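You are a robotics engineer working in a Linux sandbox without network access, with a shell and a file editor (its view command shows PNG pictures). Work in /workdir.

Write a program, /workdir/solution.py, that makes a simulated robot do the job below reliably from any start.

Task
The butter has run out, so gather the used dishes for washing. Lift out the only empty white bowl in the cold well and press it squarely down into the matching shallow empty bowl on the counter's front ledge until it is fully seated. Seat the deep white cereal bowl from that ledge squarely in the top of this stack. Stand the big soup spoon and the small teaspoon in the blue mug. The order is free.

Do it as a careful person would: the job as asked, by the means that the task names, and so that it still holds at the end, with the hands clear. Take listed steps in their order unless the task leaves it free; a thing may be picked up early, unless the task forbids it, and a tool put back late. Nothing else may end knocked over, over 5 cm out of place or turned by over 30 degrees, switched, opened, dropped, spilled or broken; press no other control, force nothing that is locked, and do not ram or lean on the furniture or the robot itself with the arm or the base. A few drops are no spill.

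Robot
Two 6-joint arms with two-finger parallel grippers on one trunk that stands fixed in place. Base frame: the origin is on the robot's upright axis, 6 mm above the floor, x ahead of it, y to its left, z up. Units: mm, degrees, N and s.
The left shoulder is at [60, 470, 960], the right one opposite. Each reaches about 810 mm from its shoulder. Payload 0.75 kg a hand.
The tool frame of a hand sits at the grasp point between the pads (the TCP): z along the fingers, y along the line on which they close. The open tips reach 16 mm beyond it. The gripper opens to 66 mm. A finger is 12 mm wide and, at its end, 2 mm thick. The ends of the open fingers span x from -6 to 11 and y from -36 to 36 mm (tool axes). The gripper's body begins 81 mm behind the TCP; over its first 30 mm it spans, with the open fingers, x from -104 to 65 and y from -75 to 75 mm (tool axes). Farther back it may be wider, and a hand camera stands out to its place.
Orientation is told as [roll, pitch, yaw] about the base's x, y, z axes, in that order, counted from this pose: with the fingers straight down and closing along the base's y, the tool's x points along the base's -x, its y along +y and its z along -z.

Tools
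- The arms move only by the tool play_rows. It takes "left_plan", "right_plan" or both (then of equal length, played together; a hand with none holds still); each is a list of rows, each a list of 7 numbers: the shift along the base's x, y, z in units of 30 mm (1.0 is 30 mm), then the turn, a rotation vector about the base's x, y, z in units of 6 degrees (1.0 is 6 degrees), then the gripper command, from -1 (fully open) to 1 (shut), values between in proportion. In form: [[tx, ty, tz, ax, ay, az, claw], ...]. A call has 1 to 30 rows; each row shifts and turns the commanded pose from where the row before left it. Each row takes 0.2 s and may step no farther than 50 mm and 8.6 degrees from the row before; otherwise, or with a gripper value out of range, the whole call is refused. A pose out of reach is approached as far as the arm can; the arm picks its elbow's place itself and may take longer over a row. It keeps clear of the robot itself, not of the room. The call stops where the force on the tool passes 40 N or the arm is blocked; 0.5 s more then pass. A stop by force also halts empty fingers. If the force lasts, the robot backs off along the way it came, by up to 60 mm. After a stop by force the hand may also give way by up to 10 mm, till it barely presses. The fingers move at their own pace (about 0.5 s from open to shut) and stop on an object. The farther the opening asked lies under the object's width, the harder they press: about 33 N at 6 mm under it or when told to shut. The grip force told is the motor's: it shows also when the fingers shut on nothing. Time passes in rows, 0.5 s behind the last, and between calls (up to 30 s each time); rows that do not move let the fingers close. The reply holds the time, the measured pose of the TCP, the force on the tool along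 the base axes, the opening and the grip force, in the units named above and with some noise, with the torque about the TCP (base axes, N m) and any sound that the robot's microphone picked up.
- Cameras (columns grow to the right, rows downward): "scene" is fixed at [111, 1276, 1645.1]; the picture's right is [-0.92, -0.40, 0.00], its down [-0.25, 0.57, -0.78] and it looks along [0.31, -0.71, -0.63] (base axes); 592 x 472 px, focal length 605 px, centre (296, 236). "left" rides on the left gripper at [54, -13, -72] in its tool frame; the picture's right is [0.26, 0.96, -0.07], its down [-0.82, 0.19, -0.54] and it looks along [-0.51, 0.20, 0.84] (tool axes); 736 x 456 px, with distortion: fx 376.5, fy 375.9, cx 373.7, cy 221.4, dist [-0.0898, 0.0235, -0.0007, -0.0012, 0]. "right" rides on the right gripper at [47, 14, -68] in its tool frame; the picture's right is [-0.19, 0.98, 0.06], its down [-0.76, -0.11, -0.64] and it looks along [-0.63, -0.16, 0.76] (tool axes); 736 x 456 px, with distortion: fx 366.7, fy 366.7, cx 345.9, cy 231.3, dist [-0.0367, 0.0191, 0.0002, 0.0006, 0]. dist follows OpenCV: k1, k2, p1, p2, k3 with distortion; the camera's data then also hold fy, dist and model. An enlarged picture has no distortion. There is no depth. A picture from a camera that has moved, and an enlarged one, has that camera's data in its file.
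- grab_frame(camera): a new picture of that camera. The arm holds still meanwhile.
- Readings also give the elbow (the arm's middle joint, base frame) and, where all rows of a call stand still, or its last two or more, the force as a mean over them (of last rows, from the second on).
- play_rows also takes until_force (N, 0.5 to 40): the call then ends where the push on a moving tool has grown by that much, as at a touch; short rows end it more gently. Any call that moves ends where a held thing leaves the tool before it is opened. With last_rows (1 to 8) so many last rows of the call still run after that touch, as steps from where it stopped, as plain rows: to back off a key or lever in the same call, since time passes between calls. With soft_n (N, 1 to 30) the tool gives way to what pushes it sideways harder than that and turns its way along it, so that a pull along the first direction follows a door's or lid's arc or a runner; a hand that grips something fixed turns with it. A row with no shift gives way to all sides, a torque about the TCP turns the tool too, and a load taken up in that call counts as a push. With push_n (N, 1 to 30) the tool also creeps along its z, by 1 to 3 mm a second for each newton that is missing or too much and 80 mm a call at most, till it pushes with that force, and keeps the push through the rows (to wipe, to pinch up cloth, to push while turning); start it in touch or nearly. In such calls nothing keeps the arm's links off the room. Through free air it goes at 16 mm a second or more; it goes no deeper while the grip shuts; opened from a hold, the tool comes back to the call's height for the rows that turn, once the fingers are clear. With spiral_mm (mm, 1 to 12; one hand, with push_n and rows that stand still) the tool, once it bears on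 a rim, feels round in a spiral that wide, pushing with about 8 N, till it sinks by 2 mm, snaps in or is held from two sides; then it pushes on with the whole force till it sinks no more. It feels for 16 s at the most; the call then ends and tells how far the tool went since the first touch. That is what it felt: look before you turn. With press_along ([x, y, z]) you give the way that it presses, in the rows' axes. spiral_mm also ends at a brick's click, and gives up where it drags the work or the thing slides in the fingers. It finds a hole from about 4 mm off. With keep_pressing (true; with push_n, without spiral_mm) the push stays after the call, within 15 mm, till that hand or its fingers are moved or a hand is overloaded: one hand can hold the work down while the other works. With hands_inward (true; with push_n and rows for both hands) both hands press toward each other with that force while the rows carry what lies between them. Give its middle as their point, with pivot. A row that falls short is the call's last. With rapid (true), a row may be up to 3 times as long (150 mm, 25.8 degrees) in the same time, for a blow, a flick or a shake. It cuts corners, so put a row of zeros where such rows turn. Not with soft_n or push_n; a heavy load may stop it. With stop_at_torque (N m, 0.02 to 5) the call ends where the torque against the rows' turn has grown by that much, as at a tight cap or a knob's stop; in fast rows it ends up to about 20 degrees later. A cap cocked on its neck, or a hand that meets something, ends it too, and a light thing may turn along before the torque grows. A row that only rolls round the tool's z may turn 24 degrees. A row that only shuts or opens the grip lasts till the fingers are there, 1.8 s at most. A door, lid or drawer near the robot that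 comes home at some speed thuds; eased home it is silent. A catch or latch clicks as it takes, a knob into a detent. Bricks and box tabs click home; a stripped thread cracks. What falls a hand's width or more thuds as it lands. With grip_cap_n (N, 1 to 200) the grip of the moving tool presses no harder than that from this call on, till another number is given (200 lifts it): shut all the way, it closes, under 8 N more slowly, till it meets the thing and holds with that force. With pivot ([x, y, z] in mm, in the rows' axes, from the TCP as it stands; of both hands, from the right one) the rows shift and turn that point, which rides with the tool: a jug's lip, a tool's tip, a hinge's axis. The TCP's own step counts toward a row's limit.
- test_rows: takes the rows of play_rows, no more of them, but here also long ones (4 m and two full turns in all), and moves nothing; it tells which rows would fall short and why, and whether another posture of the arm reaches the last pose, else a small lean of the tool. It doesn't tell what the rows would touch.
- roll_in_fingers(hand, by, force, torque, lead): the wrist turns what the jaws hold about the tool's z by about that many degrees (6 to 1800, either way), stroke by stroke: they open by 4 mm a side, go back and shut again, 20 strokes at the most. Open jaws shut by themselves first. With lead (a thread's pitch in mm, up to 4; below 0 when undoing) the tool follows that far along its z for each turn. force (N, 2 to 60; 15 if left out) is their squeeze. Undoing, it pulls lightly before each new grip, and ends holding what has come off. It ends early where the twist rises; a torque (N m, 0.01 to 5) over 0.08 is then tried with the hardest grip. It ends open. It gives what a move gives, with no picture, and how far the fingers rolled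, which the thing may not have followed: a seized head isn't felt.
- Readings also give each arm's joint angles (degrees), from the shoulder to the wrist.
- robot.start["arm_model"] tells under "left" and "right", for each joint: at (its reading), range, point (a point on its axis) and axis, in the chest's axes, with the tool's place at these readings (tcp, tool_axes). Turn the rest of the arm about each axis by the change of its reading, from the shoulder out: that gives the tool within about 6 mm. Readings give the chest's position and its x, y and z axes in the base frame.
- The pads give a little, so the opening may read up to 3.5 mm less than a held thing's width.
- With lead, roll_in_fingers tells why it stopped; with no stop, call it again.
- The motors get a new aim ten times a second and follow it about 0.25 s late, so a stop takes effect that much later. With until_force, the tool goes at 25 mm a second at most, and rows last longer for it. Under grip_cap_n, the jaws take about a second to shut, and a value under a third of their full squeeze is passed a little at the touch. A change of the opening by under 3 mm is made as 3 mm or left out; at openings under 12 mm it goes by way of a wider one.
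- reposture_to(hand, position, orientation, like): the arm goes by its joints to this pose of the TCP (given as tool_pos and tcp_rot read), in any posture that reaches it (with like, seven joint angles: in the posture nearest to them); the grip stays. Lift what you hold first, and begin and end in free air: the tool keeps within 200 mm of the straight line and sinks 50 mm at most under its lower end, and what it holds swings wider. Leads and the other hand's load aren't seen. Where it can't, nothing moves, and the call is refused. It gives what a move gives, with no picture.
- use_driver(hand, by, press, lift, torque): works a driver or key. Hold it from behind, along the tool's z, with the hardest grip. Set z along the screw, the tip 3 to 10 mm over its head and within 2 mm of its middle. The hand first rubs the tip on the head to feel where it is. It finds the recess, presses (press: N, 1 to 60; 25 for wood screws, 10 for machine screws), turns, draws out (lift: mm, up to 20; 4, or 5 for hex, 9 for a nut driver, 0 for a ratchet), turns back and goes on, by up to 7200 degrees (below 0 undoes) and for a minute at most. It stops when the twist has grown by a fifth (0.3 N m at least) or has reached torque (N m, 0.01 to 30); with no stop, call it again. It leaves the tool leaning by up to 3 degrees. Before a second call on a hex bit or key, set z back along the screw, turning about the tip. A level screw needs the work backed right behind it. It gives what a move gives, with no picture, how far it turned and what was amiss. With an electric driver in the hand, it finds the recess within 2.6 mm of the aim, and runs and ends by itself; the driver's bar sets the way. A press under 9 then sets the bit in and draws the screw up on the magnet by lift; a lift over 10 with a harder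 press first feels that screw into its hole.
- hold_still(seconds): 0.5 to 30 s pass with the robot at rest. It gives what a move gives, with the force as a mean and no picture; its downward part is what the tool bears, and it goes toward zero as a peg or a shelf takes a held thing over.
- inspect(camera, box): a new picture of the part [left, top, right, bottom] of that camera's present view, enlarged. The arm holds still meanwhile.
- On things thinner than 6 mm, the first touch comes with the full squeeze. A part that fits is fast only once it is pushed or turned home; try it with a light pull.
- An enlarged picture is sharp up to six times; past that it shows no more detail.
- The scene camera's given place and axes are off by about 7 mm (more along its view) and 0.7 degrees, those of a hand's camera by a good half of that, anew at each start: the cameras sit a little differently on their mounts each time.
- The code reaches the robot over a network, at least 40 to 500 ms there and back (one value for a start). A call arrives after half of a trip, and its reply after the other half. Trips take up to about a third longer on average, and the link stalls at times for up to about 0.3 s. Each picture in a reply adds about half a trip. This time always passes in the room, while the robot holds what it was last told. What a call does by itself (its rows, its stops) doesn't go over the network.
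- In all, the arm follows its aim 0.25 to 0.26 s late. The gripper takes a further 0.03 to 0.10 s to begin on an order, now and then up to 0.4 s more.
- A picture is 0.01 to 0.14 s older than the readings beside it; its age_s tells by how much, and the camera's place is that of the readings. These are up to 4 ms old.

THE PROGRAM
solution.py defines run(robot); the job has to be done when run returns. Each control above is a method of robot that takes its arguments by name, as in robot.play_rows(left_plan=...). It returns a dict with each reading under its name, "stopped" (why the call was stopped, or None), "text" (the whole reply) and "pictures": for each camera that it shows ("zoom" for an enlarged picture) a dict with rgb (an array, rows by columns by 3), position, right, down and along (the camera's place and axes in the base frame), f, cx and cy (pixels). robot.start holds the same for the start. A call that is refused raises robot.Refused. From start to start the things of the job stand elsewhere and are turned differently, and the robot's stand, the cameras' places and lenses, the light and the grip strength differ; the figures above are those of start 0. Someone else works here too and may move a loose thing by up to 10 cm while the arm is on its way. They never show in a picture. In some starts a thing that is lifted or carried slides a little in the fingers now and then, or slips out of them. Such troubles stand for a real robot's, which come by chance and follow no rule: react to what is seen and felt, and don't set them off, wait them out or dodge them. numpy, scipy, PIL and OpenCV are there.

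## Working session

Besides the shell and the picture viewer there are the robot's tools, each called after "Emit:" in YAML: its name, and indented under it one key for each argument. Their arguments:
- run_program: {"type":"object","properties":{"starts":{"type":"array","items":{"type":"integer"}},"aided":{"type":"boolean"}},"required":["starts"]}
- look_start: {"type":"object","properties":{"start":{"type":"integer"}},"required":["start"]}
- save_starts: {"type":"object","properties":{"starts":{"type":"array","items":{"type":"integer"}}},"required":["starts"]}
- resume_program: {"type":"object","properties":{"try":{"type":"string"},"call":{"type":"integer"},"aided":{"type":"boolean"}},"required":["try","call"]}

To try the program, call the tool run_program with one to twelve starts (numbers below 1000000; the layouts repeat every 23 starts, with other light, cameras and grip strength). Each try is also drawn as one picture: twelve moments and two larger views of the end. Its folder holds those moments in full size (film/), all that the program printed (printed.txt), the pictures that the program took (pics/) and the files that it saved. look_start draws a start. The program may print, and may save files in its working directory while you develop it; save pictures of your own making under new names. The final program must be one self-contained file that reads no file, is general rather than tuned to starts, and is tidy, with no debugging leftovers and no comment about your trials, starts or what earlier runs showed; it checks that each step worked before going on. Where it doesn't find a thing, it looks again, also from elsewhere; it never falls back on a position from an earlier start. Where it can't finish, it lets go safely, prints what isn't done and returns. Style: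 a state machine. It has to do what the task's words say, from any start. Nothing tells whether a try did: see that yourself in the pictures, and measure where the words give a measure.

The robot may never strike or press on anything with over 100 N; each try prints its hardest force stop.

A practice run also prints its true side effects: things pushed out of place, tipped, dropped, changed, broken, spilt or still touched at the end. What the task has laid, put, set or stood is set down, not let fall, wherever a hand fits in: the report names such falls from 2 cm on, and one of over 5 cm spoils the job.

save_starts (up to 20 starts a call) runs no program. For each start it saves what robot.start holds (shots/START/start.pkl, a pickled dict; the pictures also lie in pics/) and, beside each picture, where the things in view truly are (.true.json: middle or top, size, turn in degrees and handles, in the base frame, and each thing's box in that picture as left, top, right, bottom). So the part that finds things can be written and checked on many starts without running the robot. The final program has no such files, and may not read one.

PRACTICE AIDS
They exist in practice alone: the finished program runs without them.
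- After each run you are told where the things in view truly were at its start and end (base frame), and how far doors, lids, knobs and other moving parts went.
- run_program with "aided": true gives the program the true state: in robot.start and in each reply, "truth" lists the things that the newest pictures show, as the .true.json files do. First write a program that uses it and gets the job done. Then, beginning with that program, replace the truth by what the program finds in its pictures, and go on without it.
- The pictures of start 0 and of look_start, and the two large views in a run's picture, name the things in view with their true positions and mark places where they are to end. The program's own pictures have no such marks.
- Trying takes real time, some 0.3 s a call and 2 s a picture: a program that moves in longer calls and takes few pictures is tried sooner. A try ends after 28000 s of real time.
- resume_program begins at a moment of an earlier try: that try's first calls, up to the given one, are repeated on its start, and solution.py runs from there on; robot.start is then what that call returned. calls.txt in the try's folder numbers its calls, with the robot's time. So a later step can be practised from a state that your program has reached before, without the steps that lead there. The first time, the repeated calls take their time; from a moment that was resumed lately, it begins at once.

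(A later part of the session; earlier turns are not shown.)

Emit:
run_program:
  starts: [147,148,149,150,151,152,153,154,155,156,157]
  aided: false

```text
start 147: the program ran to its end; ended at 386 s after 213 calls; force stops 9, the hardest at 40 N; side effects: none; picture: runs/050_start147/film.png
truly, at the start (base frame, mm): butter bowl middle [748.0, 486.0, 794.0], turned -95.0 degrees; spare bowl top [562.0, 470.0, 909.0], turned -86.0 degrees; cereal bowl middle [612.0, 646.0, 937.0], turned 80.0 degrees; butter bowl top [748.0, 486.0, 775.0], turned -95.0 degrees; soup spoon middle [406.0, 224.0, 912.0], turned -99.0 degrees; teaspoon middle [538.0, 80.0, 910.0], turned 165.0 degrees; mug middle [537.0, 307.0, 950.0], turned -26.0 degrees; mug middle [578.0, -581.0, 950.0], turned -117.0 degrees; spare bowl middle [562.0, 470.0, 928.0], turned -86.0 degrees; tumbler middle [470.0, -730.0, 945.0], turned -97.0 degrees; fridge switch middle [341.0, 282.0, 795.0], turned to 10.0 degrees (shut -10.0, open 10.0); fridge thermostat middle [323.0, 198.0, 793.0], turned to -25.0 degrees (shut -75.0, open 75.0)
truly, at the end (base frame, mm): butter bowl middle [560.0, 472.0, 936.0], turned -23.0 degrees; spare bowl top [559.0, 472.0, 909.0], turned -83.0 degrees; cereal bowl middle [560.0, 472.0, 952.0], turned 48.0 degrees; butter bowl top [560.0, 472.0, 917.0], turned -23.0 degrees; soup spoon middle [534.0, 293.0, 983.0], turned 134.0 degrees; teaspoon middle [547.0, 315.0, 976.0], turned -164.0 degrees; spare bowl middle [559.0, 472.0, 928.0], turned -83.0 degrees; mug middle [537.0, 307.0, 950.0], turned -26.0 degrees; mug middle [578.0, -581.0, 950.0], turned -117.0 degrees; tumbler middle [470.0, -730.0, 945.0], turned -97.0 degrees
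truly, parts that move: fridge switch turns from -10 (shut) to 10 (open) degrees: 10 at the start, 10 to 10 on the way, 10 at the end; fridge thermostat turns from -75 (shut) to 75 (open) degrees: -25 at the start, -25 to -25 on the way, -25 at the end
All done.

start 148: the program ran to its end; ended at 388 s after 232 calls; force stops 0; side effects: none; picture: runs/050_start148/film.png
truly, at the start (base frame, mm): butter bowl middle [611.0, -325.0, 789.0], turned -96.0 degrees; spare bowl top [402.0, -355.0, 904.0], turned -99.0 degrees; cereal bowl middle [422.0, -171.0, 932.0], turned -127.0 degrees; butter bowl top [611.0, -325.0, 770.0], turned -96.0 degrees; soup spoon middle [416.0, -848.0, 907.0], turned 90.0 degrees; mug top [332.0, -558.0, 905.0], turned -150.0 degrees; teaspoon middle [312.0, -413.0, 905.0], turned -80.0 degrees; side plate middle [374.0, 311.0, 939.0], turned -41.0 degrees; side plate middle [374.0, 311.0, 932.0], turned -46.0 degrees; side plate middle [374.0, 311.0, 926.0], turned -34.0 degrees; spare bowl middle [402.0, -355.0, 923.0], turned -99.0 degrees; side plate middle [374.0, 311.0, 920.0], turned -34.0 degrees; mug middle [317.0, -567.0, 945.0], turned -150.0 degrees; side plate middle [374.0, 311.0, 914.0], turned -40.0 degrees; side plate middle [374.0, 311.0, 908.0], turned -54.0 degrees; fridge switch middle [227.0, -557.0, 790.0], turned to 10.0 degrees (shut -10.0, open 10.0)
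truly, at the end (base frame, mm): butter bowl middle [393.0, -350.0, 931.0], turned -36.0 degrees; spare bowl top [393.0, -350.0, 904.0], turned -96.0 degrees; cereal bowl middle [394.0, -350.0, 947.0], turned -15.0 degrees; butter bowl top [393.0, -350.0, 912.0], turned -36.0 degrees; soup spoon middle [356.0, -552.0, 978.0], turned -156.0 degrees; mug top [332.0, -558.0, 905.0], turned -150.0 degrees; teaspoon middle [348.0, -536.0, 971.0], turned -120.0 degrees; mug middle [317.0, -567.0, 945.0], turned -150.0 degrees; spare bowl middle [393.0, -350.0, 923.0], turned -96.0 degrees; side plate middle [374.0, 311.0, 939.0], turned -41.0 degrees; side plate middle [374.0, 311.0, 932.0], turned -46.0 degrees; side plate middle [374.0, 311.0, 926.0], turned -34.0 degrees; side plate middle [374.0, 311.0, 920.0], turned -34.0 degrees; side plate middle [374.0, 311.0, 914.0], turned -40.0 degrees; side plate middle [374.0, 311.0, 908.0], turned -54.0 degrees; fridge thermostat middle [215.0, -641.0, 788.0], turned to -25.0 degrees (shut -75.0, open 75.0)
truly, parts that move: fridge switch turns from -10 (shut) to 10 (open) degrees: 10 at the start, 10 to 10 on the way, 10 at the end; plate cupboard drawer slides from 0 (shut) to 475 (open) mm: 0 at the start, 0 to 0 on the way, 0 at the end; cold well thermostat turns from -75 (shut) to 75 (open) degrees: -25 at the start, -25 to -25 on the way, -25 at the end; fridge thermostat turns from -75 (shut) to 75 (open) degrees: -25 at the start, -25 to -25 on the way, -25 at the end; kitchen scale tare button slides from 0 (shut) to 2 (open) mm: -0 at the start, -0 to -0 on the way, -0 at the end
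Setback: the teaspoon is not seen where it was
Setback: the right hand has lost its hold
All done.

start 149: the program ran to its end; ended at 291 s after 187 calls; force stops 1, the hardest at 40 N; side effects: none; picture: runs/050_start149/film.png
truly, at the start (base frame, mm): butter bowl middle [622.0, 350.0, 798.0], turned -89.0 degrees; spare bowl top [448.0, 286.0, 913.0], turned -176.0 degrees; cereal bowl middle [455.0, 481.0, 941.0], turned 119.0 degrees; butter bowl top [622.0, 350.0, 779.0], turned -89.0 degrees; soup spoon middle [478.0, -44.0, 916.0], turned 21.0 degrees; mug top [517.0, 92.0, 914.0], turned 76.0 degrees; teaspoon middle [391.0, 80.0, 914.0], turned -176.0 degrees; spare bowl middle [448.0, 286.0, 932.0], turned -176.0 degrees; mug middle [522.0, 110.0, 954.0], turned 76.0 degrees; kitchen scale tare button middle [625.0, -441.0, 926.0], slid to -0.0 (shut 0.0, open 2.0); cold well thermostat middle [230.0, 494.0, 797.0], turned to -25.0 degrees (shut -75.0, open 75.0)
truly, at the end (base frame, mm): butter bowl middle [448.0, 286.0, 941.0], turned -58.0 degrees; cereal bowl middle [448.0, 286.0, 956.0], turned 170.0 degrees; soup spoon middle [523.0, 61.0, 992.0], turned 110.0 degrees; mug top [517.0, 92.0, 914.0], turned 76.0 degrees; teaspoon middle [544.0, 103.0, 981.0], turned -162.0 degrees; spare bowl middle [448.0, 286.0, 932.0], turned -176.0 degrees; kitchen scale tare button middle [625.0, -441.0, 926.0], slid to -0.0 (shut 0.0, open 2.0)
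truly, parts that move: kitchen scale tare button slides from 0 (shut) to 2 (open) mm: -0 at the start, -0 to -0 on the way, -0 at the end; cold well thermostat turns from -75 (shut) to 75 (open) degrees: -25 at the start, -25 to -25 on the way, -25 at the end
All done.

start 150: the program ran to its end; ended at 309 s after 184 calls; force stops 0; side effects: none; picture: runs/050_start150/film.png
truly, at the start (base frame, mm): butter bowl middle [619.0, 333.0, 788.0], turned -86.0 degrees; spare bowl top [450.0, 312.0, 903.0], turned -90.0 degrees; cereal bowl middle [437.0, 481.0, 931.0], turned -95.0 degrees; butter bowl top [619.0, 333.0, 769.0], turned -86.0 degrees; soup spoon middle [302.0, 6.0, 906.0], turned 71.0 degrees; mug top [443.0, 130.0, 904.0], turned 54.0 degrees; teaspoon middle [339.0, -176.0, 904.0], turned 31.0 degrees; spare bowl middle [450.0, 312.0, 922.0], turned -90.0 degrees; kitchen scale tare button middle [489.0, -378.0, 916.0], slid to -0.0 (shut 0.0, open 2.0); mug middle [454.0, 145.0, 945.0], turned 54.0 degrees; kitchen scale middle [591.0, -372.0, 906.0], turned -119.0 degrees; glass cupboard drawer middle [466.0, -528.0, 777.0], slid to 0.0 (shut 0.0, open 475.0)
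truly, at the end (base frame, mm): butter bowl middle [445.0, 316.0, 930.0], turned -28.0 degrees; spare bowl top [445.0, 316.0, 903.0], turned -88.0 degrees; cereal bowl middle [446.0, 316.0, 946.0], turned 115.0 degrees; butter bowl top [445.0, 316.0, 912.0], turned -28.0 degrees; soup spoon middle [472.0, 143.0, 982.0], turned -141.0 degrees; teaspoon middle [447.0, 157.0, 971.0], turned -103.0 degrees; spare bowl middle [445.0, 316.0, 922.0], turned -88.0 degrees; kitchen scale tare button middle [489.0, -378.0, 916.0], slid to -0.0 (shut 0.0, open 2.0); kitchen scale middle [591.0, -372.0, 906.0], turned -119.0 degrees; glass cupboard drawer middle [466.0, -528.0, 777.0], slid to 0.0 (shut 0.0, open 475.0); mug middle [454.0, 144.0, 945.0], turned 54.0 degrees
truly, parts that move: kitchen scale tare button slides from 0 (shut) to 2 (open) mm: -0 at the start, -0 to -0 on the way, -0 at the end; glass cupboard drawer slides from 0 (shut) to 475 (open) mm: 0 at the start, 0 to 0 on the way, 0 at the end; fridge thermostat turns from -75 (shut) to 75 (open) degrees: -25 at the start, -25 to -25 on the way, -25 at the end
All done.

start 151: the program ran to its end; ended at 335 s after 191 calls; force stops 0; side effects: none; picture: runs/050_start151/film.png
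truly, at the start (base frame, mm): butter bowl middle [656.0, 171.0, 784.0], turned -85.0 degrees; spare bowl top [442.0, 135.0, 899.0], turned -86.0 degrees; cereal bowl middle [439.0, 309.0, 927.0], turned 28.0 degrees; butter bowl top [656.0, 171.0, 765.0], turned -85.0 degrees; soup spoon middle [348.0, -107.0, 902.0], turned 179.0 degrees; teaspoon middle [527.0, -257.0, 900.0], turned 94.0 degrees; spare bowl middle [442.0, 135.0, 918.0], turned -86.0 degrees; mug middle [502.0, -82.0, 941.0], turned 180.0 degrees; fridge switch middle [274.0, -82.0, 786.0], turned to 10.0 degrees (shut -10.0, open 10.0); fridge thermostat middle [268.0, -167.0, 783.0], turned to -25.0 degrees (shut -75.0, open 75.0); cold well thermostat middle [262.0, 353.0, 783.0], turned to -25.0 degrees (shut -75.0, open 75.0); foil lid middle [602.0, -19.0, 821.0], its own corners [[574.0, -23.0, 822.0], [612.0, -47.0, 830.0], [630.0, -14.0, 819.0], [593.0, 8.0, 813.0]], 100% lying open; cooling switch middle [268.0, 438.0, 786.0], turned to 10.0 degrees (shut -10.0, open 10.0); foil lid middle [620.0, 54.0, 819.0], its own corners [[599.0, 73.0, 812.0], [605.0, 28.0, 809.0], [641.0, 35.0, 825.0], [633.0, 78.0, 828.0]], 100% lying open; foil lid middle [621.0, 24.0, 825.0], its own corners [[597.0, 23.0, 809.0], [613.0, 6.0, 849.0], [646.0, 25.0, 840.0], [629.0, 41.0, 802.0]], 64% lying open
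truly, at the end (base frame, mm): butter bowl middle [438.0, 138.0, 928.0], turned -33.0 degrees; spare bowl top [438.0, 138.0, 899.0], turned -86.0 degrees; cereal bowl middle [438.0, 138.0, 944.0], turned -164.0 degrees; butter bowl top [438.0, 138.0, 910.0], turned -33.0 degrees; soup spoon middle [545.0, -90.0, 974.0], turned 163.0 degrees; teaspoon middle [544.0, -83.0, 965.0], turned -178.0 degrees; kitchen scale tare button middle [527.0, -507.0, 912.0], slid to -0.0 (shut 0.0, open 2.0); kitchen scale middle [629.0, -507.0, 902.0], turned -122.0 degrees; spare bowl middle [438.0, 138.0, 918.0], turned -86.0 degrees; side plate middle [394.0, 840.0, 934.0], turned -94.0 degrees; side plate middle [394.0, 840.0, 928.0], turned -99.0 degrees
truly, parts that move: fridge switch turns from -10 (shut) to 10 (open) degrees: 10 at the start, 10 to 10 on the way, 10 at the end; fridge thermostat turns from -75 (shut) to 75 (open) degrees: -25 at the start, -25 to -25 on the way, -25 at the end; cold well thermostat turns from -75 (shut) to 75 (open) degrees: -25 at the start, -25 to -25 on the way, -25 at the end; cooling switch turns from -10 (shut) to 10 (open) degrees: 10 at the start, 10 to 10 on the way, 10 at the end; canopy light switch turns from -10 (shut) to 10 (open) degrees: 10 at the start, 10 to 10 on the way, 10 at the end; kitchen scale tare button slides from 0 (shut) to 2 (open) mm: -0 at the start, -0 to -0 on the way, -0 at the end
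Setback: the cereal bowl is not seen where it was
All done.

start 152: the program ran to its end; ended at 397 s after 212 calls; force stops 0; side effects: none; picture: runs/050_start152/film.png
truly, at the start (base frame, mm): butter bowl middle [636.0, 407.0, 794.0], turned -88.0 degrees; spare bowl top [474.0, 359.0, 909.0], turned 179.0 degrees; cereal bowl middle [437.0, 520.0, 937.0], turned -83.0 degrees; butter bowl top [636.0, 407.0, 775.0], turned -88.0 degrees; soup spoon middle [347.0, 143.0, 912.0], turned -113.0 degrees; teaspoon middle [478.0, -105.0, 910.0], turned -49.0 degrees; spare bowl middle [474.0, 359.0, 928.0], turned 179.0 degrees; mug middle [477.0, 112.0, 950.0], turned -74.0 degrees; cold well thermostat middle [251.0, 563.0, 793.0], turned to -25.0 degrees (shut -75.0, open 75.0); kitchen scale tare button middle [575.0, -253.0, 922.0], slid to -0.0 (shut 0.0, open 2.0); glass cupboard drawer middle [528.0, -469.0, 782.0], slid to 0.0 (shut 0.0, open 475.0); foil lid middle [621.0, 279.0, 828.0], its own corners [[600.0, 297.0, 822.0], [608.0, 252.0, 819.0], [643.0, 261.0, 835.0], [633.0, 303.0, 837.0]], 100% lying open; foil lid middle [624.0, 249.0, 834.0], its own corners [[600.0, 246.0, 819.0], [616.0, 231.0, 858.0], [648.0, 251.0, 849.0], [631.0, 266.0, 812.0]], 64% lying open; foil lid middle [607.0, 206.0, 830.0], its own corners [[578.0, 200.0, 832.0], [617.0, 178.0, 839.0], [635.0, 211.0, 828.0], [596.0, 231.0, 822.0]], 100% lying open
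truly, at the end (base frame, mm): butter bowl middle [475.0, 363.0, 936.0], turned -121.0 degrees; cereal bowl middle [476.0, 363.0, 952.0], turned -55.0 degrees; butter bowl top [475.0, 363.0, 917.0], turned -121.0 degrees; soup spoon middle [476.0, 97.0, 989.0], turned 118.0 degrees; mug top [472.0, 129.0, 910.0], turned -74.0 degrees; teaspoon middle [497.0, 139.0, 976.0], turned -157.0 degrees; spare bowl middle [475.0, 363.0, 928.0], turned 180.0 degrees; kitchen scale tare button middle [575.0, -253.0, 922.0], slid to -0.0 (shut 0.0, open 2.0); glass cupboard drawer middle [528.0, -469.0, 782.0], slid to 0.0 (shut 0.0, open 475.0); mug middle [477.0, 112.0, 950.0], turned -74.0 degrees
truly, parts that move: cold well thermostat turns from -75 (shut) to 75 (open) degrees: -25 at the start, -25 to -25 on the way, -25 at the end; kitchen scale tare button slides from 0 (shut) to 2 (open) mm: -0 at the start, -0 to -0 on the way, -0 at the end; glass cupboard drawer slides from 0 (shut) to 475 (open) mm: 0 at the start, 0 to 0 on the way, 0 at the end; fridge thermostat turns from -75 (shut) to 75 (open) degrees: -25 at the start, -25 to -25 on the way, -25 at the end
Setback: the soup spoon is not seen where it was
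All done.

start 153: the program ran to its end; ended at 321 s after 198 calls; force stops 1, the hardest at 40 N; side effects: none; picture: runs/050_start153/film.png
truly, at the start (base frame, mm): butter bowl middle [641.0, 255.0, 799.0], turned -82.0 degrees; spare bowl top [461.0, 204.0, 914.0], turned 109.0 degrees; cereal bowl middle [458.0, 387.0, 942.0], turned 112.0 degrees; butter bowl top [641.0, 255.0, 780.0], turned -82.0 degrees; soup spoon middle [396.0, -105.0, 918.0], turned 102.0 degrees; teaspoon middle [493.0, -207.0, 915.0], turned -62.0 degrees; spare bowl middle [461.0, 204.0, 933.0], turned 109.0 degrees; mug middle [507.0, -61.0, 956.0], turned -170.0 degrees; fridge switch middle [268.0, -14.0, 801.0], turned to 10.0 degrees (shut -10.0, open 10.0); fridge thermostat middle [263.0, -99.0, 798.0], turned to -25.0 degrees (shut -75.0, open 75.0); cold well thermostat middle [246.0, 420.0, 798.0], turned to -25.0 degrees (shut -75.0, open 75.0); foil lid middle [611.0, 129.0, 834.0], its own corners [[589.0, 148.0, 827.0], [597.0, 103.0, 824.0], [632.0, 111.0, 840.0], [623.0, 154.0, 843.0]], 100% lying open; foil lid middle [594.0, 56.0, 836.0], its own corners [[566.0, 51.0, 838.0], [605.0, 28.0, 845.0], [623.0, 62.0, 834.0], [585.0, 82.0, 828.0]], 100% lying open; foil lid middle [613.0, 99.0, 840.0], its own corners [[588.0, 97.0, 825.0], [604.0, 82.0, 864.0], [637.0, 101.0, 855.0], [620.0, 116.0, 818.0]], 64% lying open; cream cheese portion middle [616.0, 93.0, 836.0], turned -41.0 degrees; cream cheese portion middle [594.0, 54.0, 828.0], turned -29.0 degrees
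truly, at the end (base frame, mm): butter bowl middle [451.0, 211.0, 942.0], turned -53.0 degrees; spare bowl top [451.0, 211.0, 914.0], turned 107.0 degrees; cereal bowl middle [451.0, 211.0, 957.0], turned -179.0 degrees; butter bowl top [451.0, 211.0, 923.0], turned -53.0 degrees; soup spoon middle [544.0, -40.0, 989.0], turned -146.0 degrees; mug top [525.0, -58.0, 915.0], turned -170.0 degrees; teaspoon middle [550.0, -54.0, 981.0], turned -168.0 degrees; spare bowl middle [451.0, 211.0, 933.0], turned 107.0 degrees
truly, parts that move: fridge switch turns from -10 (shut) to 10 (open) degrees: 10 at the start, 10 to 10 on the way, 10 at the end; fridge thermostat turns from -75 (shut) to 75 (open) degrees: -25 at the start, -25 to -25 on the way, -25 at the end; cold well thermostat turns from -75 (shut) to 75 (open) degrees: -25 at the start, -25 to -25 on the way, -25 at the end; cooling switch turns from -10 (shut) to 10 (open) degrees: 10 at the start, 10 to 10 on the way, 10 at the end; glass cupboard drawer slides from 0 (shut) to 475 (open) mm: 0 at the start, 0 to 0 on the way, 0 at the end
All done.

start 154: the program ran to its end; ended at 300 s after 175 calls; force stops 0; side effects: none; picture: runs/050_start154/film.png
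truly, at the start (base frame, mm): butter bowl middle [641.0, 556.0, 784.0], turned -84.0 degrees; spare bowl top [438.0, 483.0, 899.0], turned -86.0 degrees; cereal bowl middle [425.0, 677.0, 927.0], turned 51.0 degrees; butter bowl top [641.0, 556.0, 765.0], turned -84.0 degrees; soup spoon middle [344.0, 301.0, 902.0], turned -78.0 degrees; mug top [531.0, 219.0, 900.0], turned 74.0 degrees; teaspoon middle [510.0, 37.0, 900.0], turned 26.0 degrees; spare bowl middle [438.0, 483.0, 918.0], turned -86.0 degrees; mug middle [536.0, 236.0, 940.0], turned 74.0 degrees; fridge switch middle [293.0, 258.0, 786.0], turned to 10.0 degrees (shut -10.0, open 10.0)
truly, at the end (base frame, mm): butter bowl middle [439.0, 485.0, 926.0], turned -44.0 degrees; cereal bowl middle [439.0, 485.0, 942.0], turned 165.0 degrees; soup spoon middle [527.0, 190.0, 976.0], turned 82.0 degrees; teaspoon middle [537.0, 196.0, 965.0], turned 96.0 degrees; spare bowl middle [438.0, 485.0, 918.0], turned -84.0 degrees; mug middle [536.0, 236.0, 940.0], turned 74.0 degrees
truly, parts that move: fridge switch turns from -10 (shut) to 10 (open) degrees: 10 at the start, 10 to 10 on the way, 10 at the end; cold well thermostat turns from -75 (shut) to 75 (open) degrees: -25 at the start, -25 to -25 on the way, -25 at the end; kitchen scale tare button slides from 0 (shut) to 2 (open) mm: -0 at the start, -0 to -0 on the way, -0 at the end
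Setback: the teaspoon is not seen where it was
All done.

start 155: the program ran to its end; ended at 345 s after 215 calls; force stops 1, the hardest at 40 N; side effects: none; picture: runs/050_start155/film.png
truly, at the start (base frame, mm): butter bowl middle [663.0, 396.0, 794.0], turned -96.0 degrees; spare bowl top [416.0, 372.0, 909.0], turned -9.0 degrees; cereal bowl middle [477.0, 547.0, 937.0], turned 137.0 degrees; butter bowl top [663.0, 396.0, 775.0], turned -96.0 degrees; soup spoon middle [335.0, -31.0, 912.0], turned 78.0 degrees; teaspoon middle [335.0, 184.0, 910.0], turned -75.0 degrees; spare bowl middle [416.0, 372.0, 928.0], turned -9.0 degrees; mug middle [495.0, 126.0, 950.0], turned -5.0 degrees; kitchen scale tare button middle [557.0, -423.0, 922.0], slid to -0.0 (shut 0.0, open 2.0); mug middle [567.0, -686.0, 950.0], turned -113.0 degrees; kitchen scale middle [606.0, -333.0, 912.0], turned -61.0 degrees; cold well thermostat middle [282.0, 594.0, 793.0], turned to -25.0 degrees (shut -75.0, open 75.0); foil lid middle [622.0, 274.0, 828.0], its own corners [[603.0, 294.0, 822.0], [606.0, 249.0, 819.0], [642.0, 254.0, 835.0], [637.0, 297.0, 837.0]], 100% lying open; foil lid middle [600.0, 203.0, 830.0], its own corners [[572.0, 200.0, 832.0], [608.0, 174.0, 839.0], [629.0, 206.0, 829.0], [593.0, 229.0, 822.0]], 100% lying open; foil lid middle [622.0, 244.0, 834.0], its own corners [[598.0, 244.0, 819.0], [612.0, 227.0, 858.0], [646.0, 244.0, 849.0], [631.0, 260.0, 812.0]], 64% lying open; cream cheese portion middle [600.0, 200.0, 822.0], turned -33.0 degrees
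truly, at the end (base frame, mm): butter bowl middle [413.0, 377.0, 936.0], turned -66.0 degrees; cereal bowl middle [413.0, 377.0, 952.0], turned 102.0 degrees; soup spoon middle [499.0, 139.0, 982.0], turned -161.0 degrees; teaspoon middle [505.0, 122.0, 977.0], turned 167.0 degrees; spare bowl middle [413.0, 377.0, 928.0], turned -6.0 degrees; kitchen scale tare button middle [557.0, -423.0, 922.0], slid to -0.0 (shut 0.0, open 2.0); mug middle [567.0, -686.0, 950.0], turned -113.0 degrees; kitchen scale middle [606.0, -333.0, 912.0], turned -61.0 degrees; mug middle [495.0, 126.0, 950.0], turned -5.0 degrees
truly, parts that move: kitchen scale tare button slides from 0 (shut) to 2 (open) mm: -0 at the start, -0 to -0 on the way, -0 at the end; cold well thermostat turns from -75 (shut) to 75 (open) degrees: -25 at the start, -25 to -25 on the way, -25 at the end; cooling switch turns from -10 (shut) to 10 (open) degrees: 10 at the start, 10 to 10 on the way, 10 at the end; glass cupboard drawer slides from 0 (shut) to 475 (open) mm: 0 at the start, 0 to 0 on the way, 0 at the end; fridge thermostat turns from -75 (shut) to 75 (open) degrees: -25 at the start, -25 to -25 on the way, -25 at the end
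Setback: the cereal bowl is not seen where it was
All done.

start 156: the program ran to its end; ended at 353 s after 194 calls; force stops 0; side effects: none; picture: runs/050_start156/film.png
truly, at the start (base frame, mm): butter bowl middle [636.0, -279.0, 798.0], turned -102.0 degrees; spare bowl top [400.0, -309.0, 913.0], turned -91.0 degrees; cereal bowl middle [446.0, -124.0, 941.0], turned 74.0 degrees; butter bowl top [636.0, -279.0, 779.0], turned -102.0 degrees; soup spoon middle [278.0, -509.0, 916.0], turned 107.0 degrees; mug top [451.0, -500.0, 914.0], turned 156.0 degrees; teaspoon middle [400.0, -704.0, 914.0], turned -57.0 degrees; side plate middle [472.0, 412.0, 948.0], turned -102.0 degrees; side plate middle [472.0, 413.0, 942.0], turned -107.0 degrees; side plate middle [472.0, 413.0, 935.0], turned -95.0 degrees; side plate middle [472.0, 413.0, 929.0], turned -94.0 degrees; side plate middle [472.0, 413.0, 923.0], turned -101.0 degrees; side plate middle [472.0, 413.0, 917.0], turned -114.0 degrees; mug middle [435.0, -492.0, 954.0], turned 156.0 degrees; spare bowl middle [400.0, -309.0, 932.0], turned -91.0 degrees; plate cupboard drawer middle [561.0, 453.0, 787.0], slid to 0.0 (shut 0.0, open 475.0)
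truly, at the end (base frame, mm): butter bowl middle [397.0, -314.0, 942.0], turned 83.0 degrees; spare bowl top [397.0, -313.0, 913.0], turned -92.0 degrees; cereal bowl middle [397.0, -314.0, 957.0], turned 51.0 degrees; butter bowl top [397.0, -314.0, 923.0], turned 83.0 degrees; soup spoon middle [471.0, -519.0, 989.0], turned 153.0 degrees; mug top [451.0, -500.0, 914.0], turned 156.0 degrees; teaspoon middle [469.0, -482.0, 981.0], turned -119.0 degrees; mug middle [435.0, -492.0, 954.0], turned 156.0 degrees; side plate middle [472.0, 412.0, 948.0], turned -102.0 degrees; side plate middle [472.0, 413.0, 942.0], turned -107.0 degrees; side plate middle [472.0, 413.0, 935.0], turned -95.0 degrees; spare bowl middle [397.0, -313.0, 932.0], turned -92.0 degrees; side plate middle [472.0, 413.0, 929.0], turned -94.0 degrees; side plate middle [472.0, 413.0, 923.0], turned -101.0 degrees; side plate middle [472.0, 413.0, 917.0], turned -114.0 degrees; foil lid middle [569.0, -465.0, 834.0], its own corners [[540.0, -466.0, 836.0], [575.0, -494.0, 843.0], [597.0, -464.0, 833.0], [563.0, -438.0, 826.0]], 100% lying open
truly, parts that move: plate cupboard drawer slides from 0 (shut) to 475 (open) mm: 0 at the start, 0 to 0 on the way, 0 at the end; fridge thermostat turns from -75 (shut) to 75 (open) degrees: -25 at the start, -25 to -25 on the way, -25 at the end; fridge switch turns from -10 (shut) to 10 (open) degrees: 10 at the start, 10 to 10 on the way, 10 at the end
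Setback: the right hand has lost its hold
All done.

start 157: the program ran to its end; ended at 516 s after 265 calls; force stops 2, the hardest at 40 N; side effects: none; picture: runs/050_start157/film.png
truly, at the start (base frame, mm): butter bowl middle [690.0, 643.0, 797.0], turned -87.0 degrees; spare bowl top [518.0, 607.0, 912.0], turned -78.0 degrees; cereal bowl middle [508.0, 803.0, 940.0], turned -88.0 degrees; butter bowl top [690.0, 643.0, 778.0], turned -87.0 degrees; soup spoon middle [341.0, 442.0, 916.0], turned -92.0 degrees; teaspoon middle [452.0, 169.0, 913.0], turned -78.0 degrees; tumbler middle [506.0, -586.0, 949.0], turned -93.0 degrees; tumbler middle [501.0, -696.0, 949.0], turned -93.0 degrees; mug middle [604.0, -431.0, 954.0], turned -113.0 degrees; cold well thermostat middle [325.0, 850.0, 796.0], turned to -25.0 degrees (shut -75.0, open 75.0); lid middle [459.0, -876.0, 1111.0], turned to -0.0 degrees (shut 0.0, open 82.0); orange juice paddle middle [693.0, -666.0, 1081.0], turned to -0.0 degrees (shut 0.0, open 22.0)
truly, at the end (base frame, mm): butter bowl middle [520.0, 604.0, 940.0], turned -154.0 degrees; spare bowl top [520.0, 604.0, 912.0], turned -74.0 degrees; cereal bowl middle [520.0, 603.0, 955.0], turned -75.0 degrees; butter bowl top [520.0, 604.0, 921.0], turned -154.0 degrees; soup spoon middle [548.0, 419.0, 988.0], turned -178.0 degrees; teaspoon middle [542.0, 440.0, 981.0], turned -166.0 degrees; mug middle [503.0, 425.0, 954.0], turned 172.0 degrees; tumbler middle [506.0, -586.0, 949.0], turned -93.0 degrees; spare bowl middle [520.0, 604.0, 931.0], turned -74.0 degrees; tumbler middle [501.0, -696.0, 949.0], turned -93.0 degrees; mug middle [604.0, -431.0, 954.0], turned -113.0 degrees; lid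 middle [459.0, -876.0, 1111.0], turned to -0.0 degrees (shut 0.0, open 82.0); orange juice paddle middle [693.0, -666.0, 1081.0], turned to -0.0 degrees (shut 0.0, open 22.0)
truly, parts that move: cold well thermostat turns from -75 (shut) to 75 (open) degrees: -25 at the start, -25 to -25 on the way, -25 at the end; lid turns from 0 (shut) to 82 (open) degrees: -0 at the start, -0 to -0 on the way, -0 at the end; orange juice paddle turns from 0 (shut) to 22 (open) degrees: -0 at the start, -0 to -0 on the way, -0 at the end; kitchen scale tare button slides from 0 (shut) to 2 (open) mm: -0 at the start, -0 to -0 on the way, -0 at the end; glass cupboard drawer slides from 0 (shut) to 475 (open) mm: 0 at the start, 0 to 0 on the way, 0 at the end; fridge switch turns from -10 (shut) to 10 (open) degrees: 10 at the start, 10 to 10 on the way, 10 at the end; fridge thermostat turns from -75 (shut) to 75 (open) degrees: -25 at the start, -25 to -25 on the way, -25 at the end
Setback: the butter bowl can't be reached
Setback: the butter bowl can't be reached
Setback: the butter bowl can't be reached
Setback: the butter bowl can't be reached
Setback: the left hand has lost its hold
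Setback: the teaspoon is not seen where it was
Setback: the teaspoon is not seen where it was
All done.
```

```bash
cd /workdir && ls src && wc -l src/* && ls runs/050_start151 && grep -n "^def \|^class \|^    def " solution.py | sed -n 1,250p
```

```text
a_geometry.py
b_pictures.py
c_vessels.py
d_spoons.py
e_world.py
f_arm.py
g_room.py
h_plans.py
i_job.py
z_dev.py
   171 src/a_geometry.py
   145 src/b_pictures.py
   179 src/c_vessels.py
   147 src/d_spoons.py
   198 src/e_world.py
   276 src/f_arm.py
   478 src/g_room.py
   202 src/h_plans.py
   365 src/i_job.py
   128 src/z_dev.py
  2289 total
calls.txt
film
film.png
pics
printed.txt
solution.py
33:def top_rated(pairs):
38:def norm(v):
42:def unit(v):
47:def level(v):
52:def heading(degrees):
57:def bearing(v):
61:def angle_between(a, b):
65:def turn(vector):
70:def swing_between(a, b):
75:def turn_vector(matrix):
79:class Pose(namedtuple("Pose", "p R")):
82:    def apply(self, points):
85:    def local(self, points):
88:    def times(self, other):
91:    def inverse(self):
94:    def shifted(self, by):
98:    def tilt(self):
101:    def towards(self, other, share):
106:def upright(point):
110:def swung(pose, pivot, swing):
115:class Kinematics:
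121:    def __init__(self, start, side):
134:    def joints(self, reading):
137:    def chain(self, q):
146:    def forward(self, q):
149:    def inverse(self, pose):
166:    def slack(self, q):
178:def finger_sections(gap, count):
186:def blur(image, sigma):
190:class Picture:
193:    def __init__(self, data, camera, tool=None, joints=None, gap=None):
211:    def hide(self, points):
216:    def hide_balls(self, some_balls):
221:    def without(self, hulls):
231:    def project(self, points):
241:    def sample(self, image, points):
248:    def sees(self, points):
251:    def changes_since(self, earlier):
260:    def pixel_size(self, point):
263:    def apart(self, point, other):
267:    def onto(self, points, z):
273:def plane_grid(centre, half, step):
280:def edge_field(picture, grid, floor):
291:def doubled(normals):
296:def match_outline(field, cells, normals):
306:def peaks(score, spacing, count):
312:def blueness(rgb):
323:class Vessel:
326:    def __init__(self, radius, height, lip, wall=(), depth=0.0, slant=0.0, bite=0.0, nesting=0.0):
342:    def nested_in(self, lower):
350:    def outline(self, pose, eye):
369:def edge_offsets(picture, points, normals, reach, pixel):
384:def fit_vessel(picture, shape, guess, reach=7.0, shift=(60, 60, 40), tilt=2.0, pivot=None):
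412:def fit_tilted(picture, shape, guess, pivot, shift, support, slides=(ZERO,)):
424:def ring_candidates(picture, shape, centre, half, rise, count, swing=ZERO):
446:def is_empty(picture, shape, pose):
454:def bowls_in(picture, shapes, centre, half):
465:def fallen_bowls_in(picture, shape, centre, half):
474:def wall_blueness(picture, rim):
481:def mug_in(picture, centre, half):
498:class SpoonShape:
501:    def __init__(self, length, head, widths, heights, head_heights):
520:    def handle_point(self, from_end):
532:def spoon_candidates(picture, shape, centre, half, allowed, count):
556:def edge_ratings(picture, pose, points, normals):
561:    def energy(direction, out=0):
569:def fit_spoon(picture, shape, pose):
590:def fit_lying_spoon(picture, shape, pose, roll):
599:def hanging_spoon(pictures, tools, shape, held):
621:def risen_handle(picture, backdrop, shape, poses):
627:    def rating(pose):
637:def spoons_in(picture, shape, centre, half, allowed):
651:class Survey:
654:    def __init__(self, kinematics):
664:    def add(self, key, guess, spread):
669:    def counter(self):
672:    def pose_of(self, place):
676:    def correction(self, side, joints):
682:    def camera_pose(self, shot):
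687:    def note(self, picture, fit, place, size):
696:    def difference(self, sighting):
704:    def misfit(self, sighting):
707:    def solve(self):
734:class Dish:
737:    def __init__(self, survey, name, shape, foot=0.0):
743:    def expect(self, pose, height, spread):
752:    def put(self, pose, height, spread):
758:    def height(self):
762:    def pose(self):
766:    def rim(self):
770:    def hull(self):
773:    def note(self, picture, fit):
777:class Spoon:
780:    def __init__(self, name, shape):
787:    def hull(self):
791:    def rod(self):
795:class Drum(namedtuple("Drum", "top radius")):
798:    def distance(self, points):
803:class Rod(namedtuple("Rod", "start end radius")):
804:    def distance(self, points):
810:class Counter(namedtuple("Counter", "edge inward")):
817:    def along(self):
821:    def tiles(self):
826:    def beyond_edge(self, points):
829:    def over_well(self, points):
832:    def bears(self, points):
836:    def distance(self, points):
848:class Setback(Exception):
851:    def __init__(self, why, place=None):
856:def balls(xs, ys, zs, radius):
860:def placed(some_balls, pose):
872:class Arm:
875:    def __init__(self, robot, side, survey, obstacles):
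886:    def read(self, reply):
894:    def pose(self):
898:    def lowest(self):
902:    def joints_at(self, pose):
907:    def pose_at(self, joints):
910:    def slack(self, *poses):
913:    def bearing_to(self, point):
916:    def distance_to(self, point):
919:    def body(self, pose):
927:    def clearance(self, poses, obstacles, gap=None, touching=()):
938:    def aim(self, joints):
945:    def send(self, steps, **options):
961:    def play(self, poses, rest=0, **options):
974:    def grip(self, opening):
978:    def line(self, goal, step):
984:    def lower(self, goal, heights):
999:    def ease_down(self, height):
1005:    def press(self, force, seconds):
1009:    def hop(self):
1021:    def lift(self, heights):
1031:    def let_go(self, wider, back, up=0):
1037:    def set_down(self, goal):
1043:    def route(self, goal, margin):
1066:    def within_reach(self, pose, slack=3.0):
1075:    def raised(self, pose, by):
1078:    def aside(self, sight):
1087:    def view_of(self, target, distance, yaw=0.0, outward=10.0, leftward=0.0, margin=45.0):
1103:    def travel(self, goal, margin=30.0):
1119:def well_edge(pictures, middle, inward):
1141:def mug_handle(pictures, mug):
1153:class Room:
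1156:    def __init__(self, robot):
1171:    def known(self):
1175:    def on_ledge(self):
1178:    def on_counter(self, point):
1181:    def things(self):
1191:    def obstacles(self, side=None):
1200:    def shoot(self, camera, box=None):
1216:    def zoom(self, point, half):
1223:    def look(self, arm, target, distance, *angles):
1229:    def park(self, *arms):
1235:    def use(self, arm):
1242:    def nearest_arm(self, *points):
1246:    def sweep(self, targets):
1253:    def is_free(self, rim, dish):
1259:    def spot_dishes(self, picture, centre, half, dishes):
1283:    def seek_dishes(self, dishes):
1296:    def unhidden(self, dish, picture):
1302:    def sight(self, dish, picture, reach, rise, least):
1322:    def observe(self, picture, dishes, reach=115.0, rise=10.0, least=0.4):
1339:    def locate(self, dish, arm):
1352:    def find_again(self, dish, arm):
1361:    def can_lie(self, points):
1366:    def seek_fallen(self, bowl, lost):
1394:    def pin_down(self, bowl, first, fit):
1411:    def covers_stack(self, bowl):
1414:    def sight_line(self, point):
1417:    def stands_still(self, dish, picture):
1422:    def calibrate(self, arm):
1439:    def tell_bowls_apart(self):
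1451:    def map_out(self):
1474:    def spot_food(self, picture):
1486:    def held_bowl(self, arm, shape, held):
1496:    def add_to_stack(self, bowl):
1501:    def top_of_stack(self, arm):
1516:    def spot_spoons(self, picture, centre, half, spoons, least=0.42):
1532:    def seek_spoons(self, wanted, near=None):
1550:    def locate_spoon(self, spoon, arm):
1563:    def free_side_of_mug(self):
1567:    def mug_picture(self):
1572:    def sight_in_mug(self, spoon):
1584:    def sight_handle(self, spoon, picture):
1606:def rim_pinch(dish, flip, azimuth, steeper, pitch, skew):
1622:def bowl_grasp(arm, dish):
1626:    def rated(flip, angles):
1650:def handiest(room, arm, held, places, dish, above, least=3.0):
1669:def placing_pose(room, arm, held, places, dish, above):
1676:def all_round(point):
1680:def handle_pinch(shape, flip, pitch, roll, share):
1688:def standing_poses(shape, mug, aside=ZERO, gap=6.0, ways=AROUND[::4]):
1698:def pose_in_mug(room, arm, shape, held):
1708:def showing_poses(room, arm, tool):
1722:def clear_of_rim(tool, mug):
1729:def standing_pinches(room, arm, shape):
1740:def shifting_pinches(shape):
1748:def spoon_grasp(arm, pose, pinches, obstacles, least):
1762:def free_spots(room, spoon):
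1775:def spoon_plan(room, spoon, present=None):
1781:    def ranked(grasps):
1799:class Job:
1806:    def __init__(self, robot):
1815:    def run(self):
1824:    def choose(self):
1834:    def done(self):
1838:    def doubt(self, place):
1844:    def pick_up(self, points, heights, carry):
1852:    def look_round(self):
1856:    def find_bowl(self):
1868:    def find_fallen_bowl(self):
1881:    def take_bowl(self):
1899:    def clear_stack(self):
1905:    def carry_bowl(self):
1927:    def wedged(self):
1931:    def regrip_bowl(self):
1940:    def nest_bowl(self):
1956:    def count_in_stack(self):
1961:    def square_bowl(self):
1972:    def rock_bowl(self):
1979:    def push_rim(self, middle, spoke, by):
1983:    def press_bowl(self):
1996:    def fingers_over(self, point, yaws):
2011:    def find_spoon(self):
2032:    def take_spoon(self):
2046:    def shift_spoon(self):
2055:    def view_spoon(self):
2069:    def carry_spoon(self):
2087:    def stand_spoon(self):
2110:    def count_in_mug(self):
2115:    def check_spoon(self):
2128:    def recover(self):
2139:    def put_back(self):
2146:    def put_down(self):
2151:    def finish(self):
2159:def run(robot):
```

```bash
cd /workdir && cat runs/050_start151/printed.txt; head -c 1500 runs/050_start151/calls.txt; ls runs | wc -l; ls runs | sed 's/_start.*//' | sort | uniq -c | tr '\n' ' '
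```

```text
Setback: the cereal bowl is not seen where it was
All done.
1 0.1 s grab_frame
2 2.6 s inspect
3 2.8 s inspect
4 3.1 s inspect
5 3.3 s inspect
6 3.5 s inspect
7 8.2 s play_rows
8 11.0 s play_rows
9 11.1 s grab_frame
10 14.9 s play_rows
11 15.0 s grab_frame
12 17.8 s play_rows
13 17.9 s grab_frame
14 22.3 s play_rows
15 22.4 s grab_frame
16 28.5 s play_rows
17 28.6 s grab_frame
18 32.4 s play_rows
19 32.5 s grab_frame
20 36.9 s play_rows
21 37.0 s grab_frame
22 40.5 s play_rows
23 41.8 s play_rows
24 42.8 s play_rows
25 43.8 s play_rows
26 43.9 s inspect
27 45.0 s play_rows
28 45.8 s play_rows
29 46.6 s play_rows
30 48.0 s play_rows
31 49.2 s play_rows
32 50.9 s play_rows
33 52.5 s play_rows
34 54.4 s play_rows
35 58.7 s play_rows
36 59.7 s play_rows
37 60.7 s play_rows
38 60.8 s inspect
39 62.8 s play_rows
40 63.6 s play_rows
41 64.4 s play_rows
42 65.3 s play_rows
43 66.2 s play_rows
44 67.0 s play_rows
45 68.4 s play_rows
46 70.8 s play_rows
47 72.4 s play_rows
48 76.9 s play_rows
49 77.0 s inspect
50 82.3 s play_rows
51 83.7 s play_rows
52 84.5 s play_rows
53 85.3 s play_rows
54 88.9 s play_rows
55 90.1 s play_rows
56 92.1 s play_rows
57 96.8 s play_rows
58 96.9 s inspect
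59 100.0 s play_rows
60 100.2 s grab_frame
61 107.4 s play_rows
62 108.7 s play_rows
63 109.7 s play_rows
64 110.7 s play_rows
65 110.8 s inspect
66 111.0 s grab_frame
67 112.7 s play_rows
68 117.3 s play_rows
69 117.4 s grab_frame
70 126.2 s play_rows
71 127.5 s play_rows
72 128.5 s play_rows
73 129.5 s play_rows
74 129.6 s inspect
75 130.7 s play_rows
76 131.5 s249
      1 003       3 004       4 005       2 006       2 007       1 008       3 009       3 010       4 011       4 012       4 013       6 014       6 015       3 016       6 017       5 018       2 019      10 020      12 021       6 022      12 023       3 024      12 025       3 026       1 027       3 028       1 029      11 030       4 031      12 032       4 033       4 034      10 035       1 036       1 037       3 038       2 039       6 040       6 041      12 042       6 044       6 045       6 046       5 047       5 048      12 049      11 050 
```

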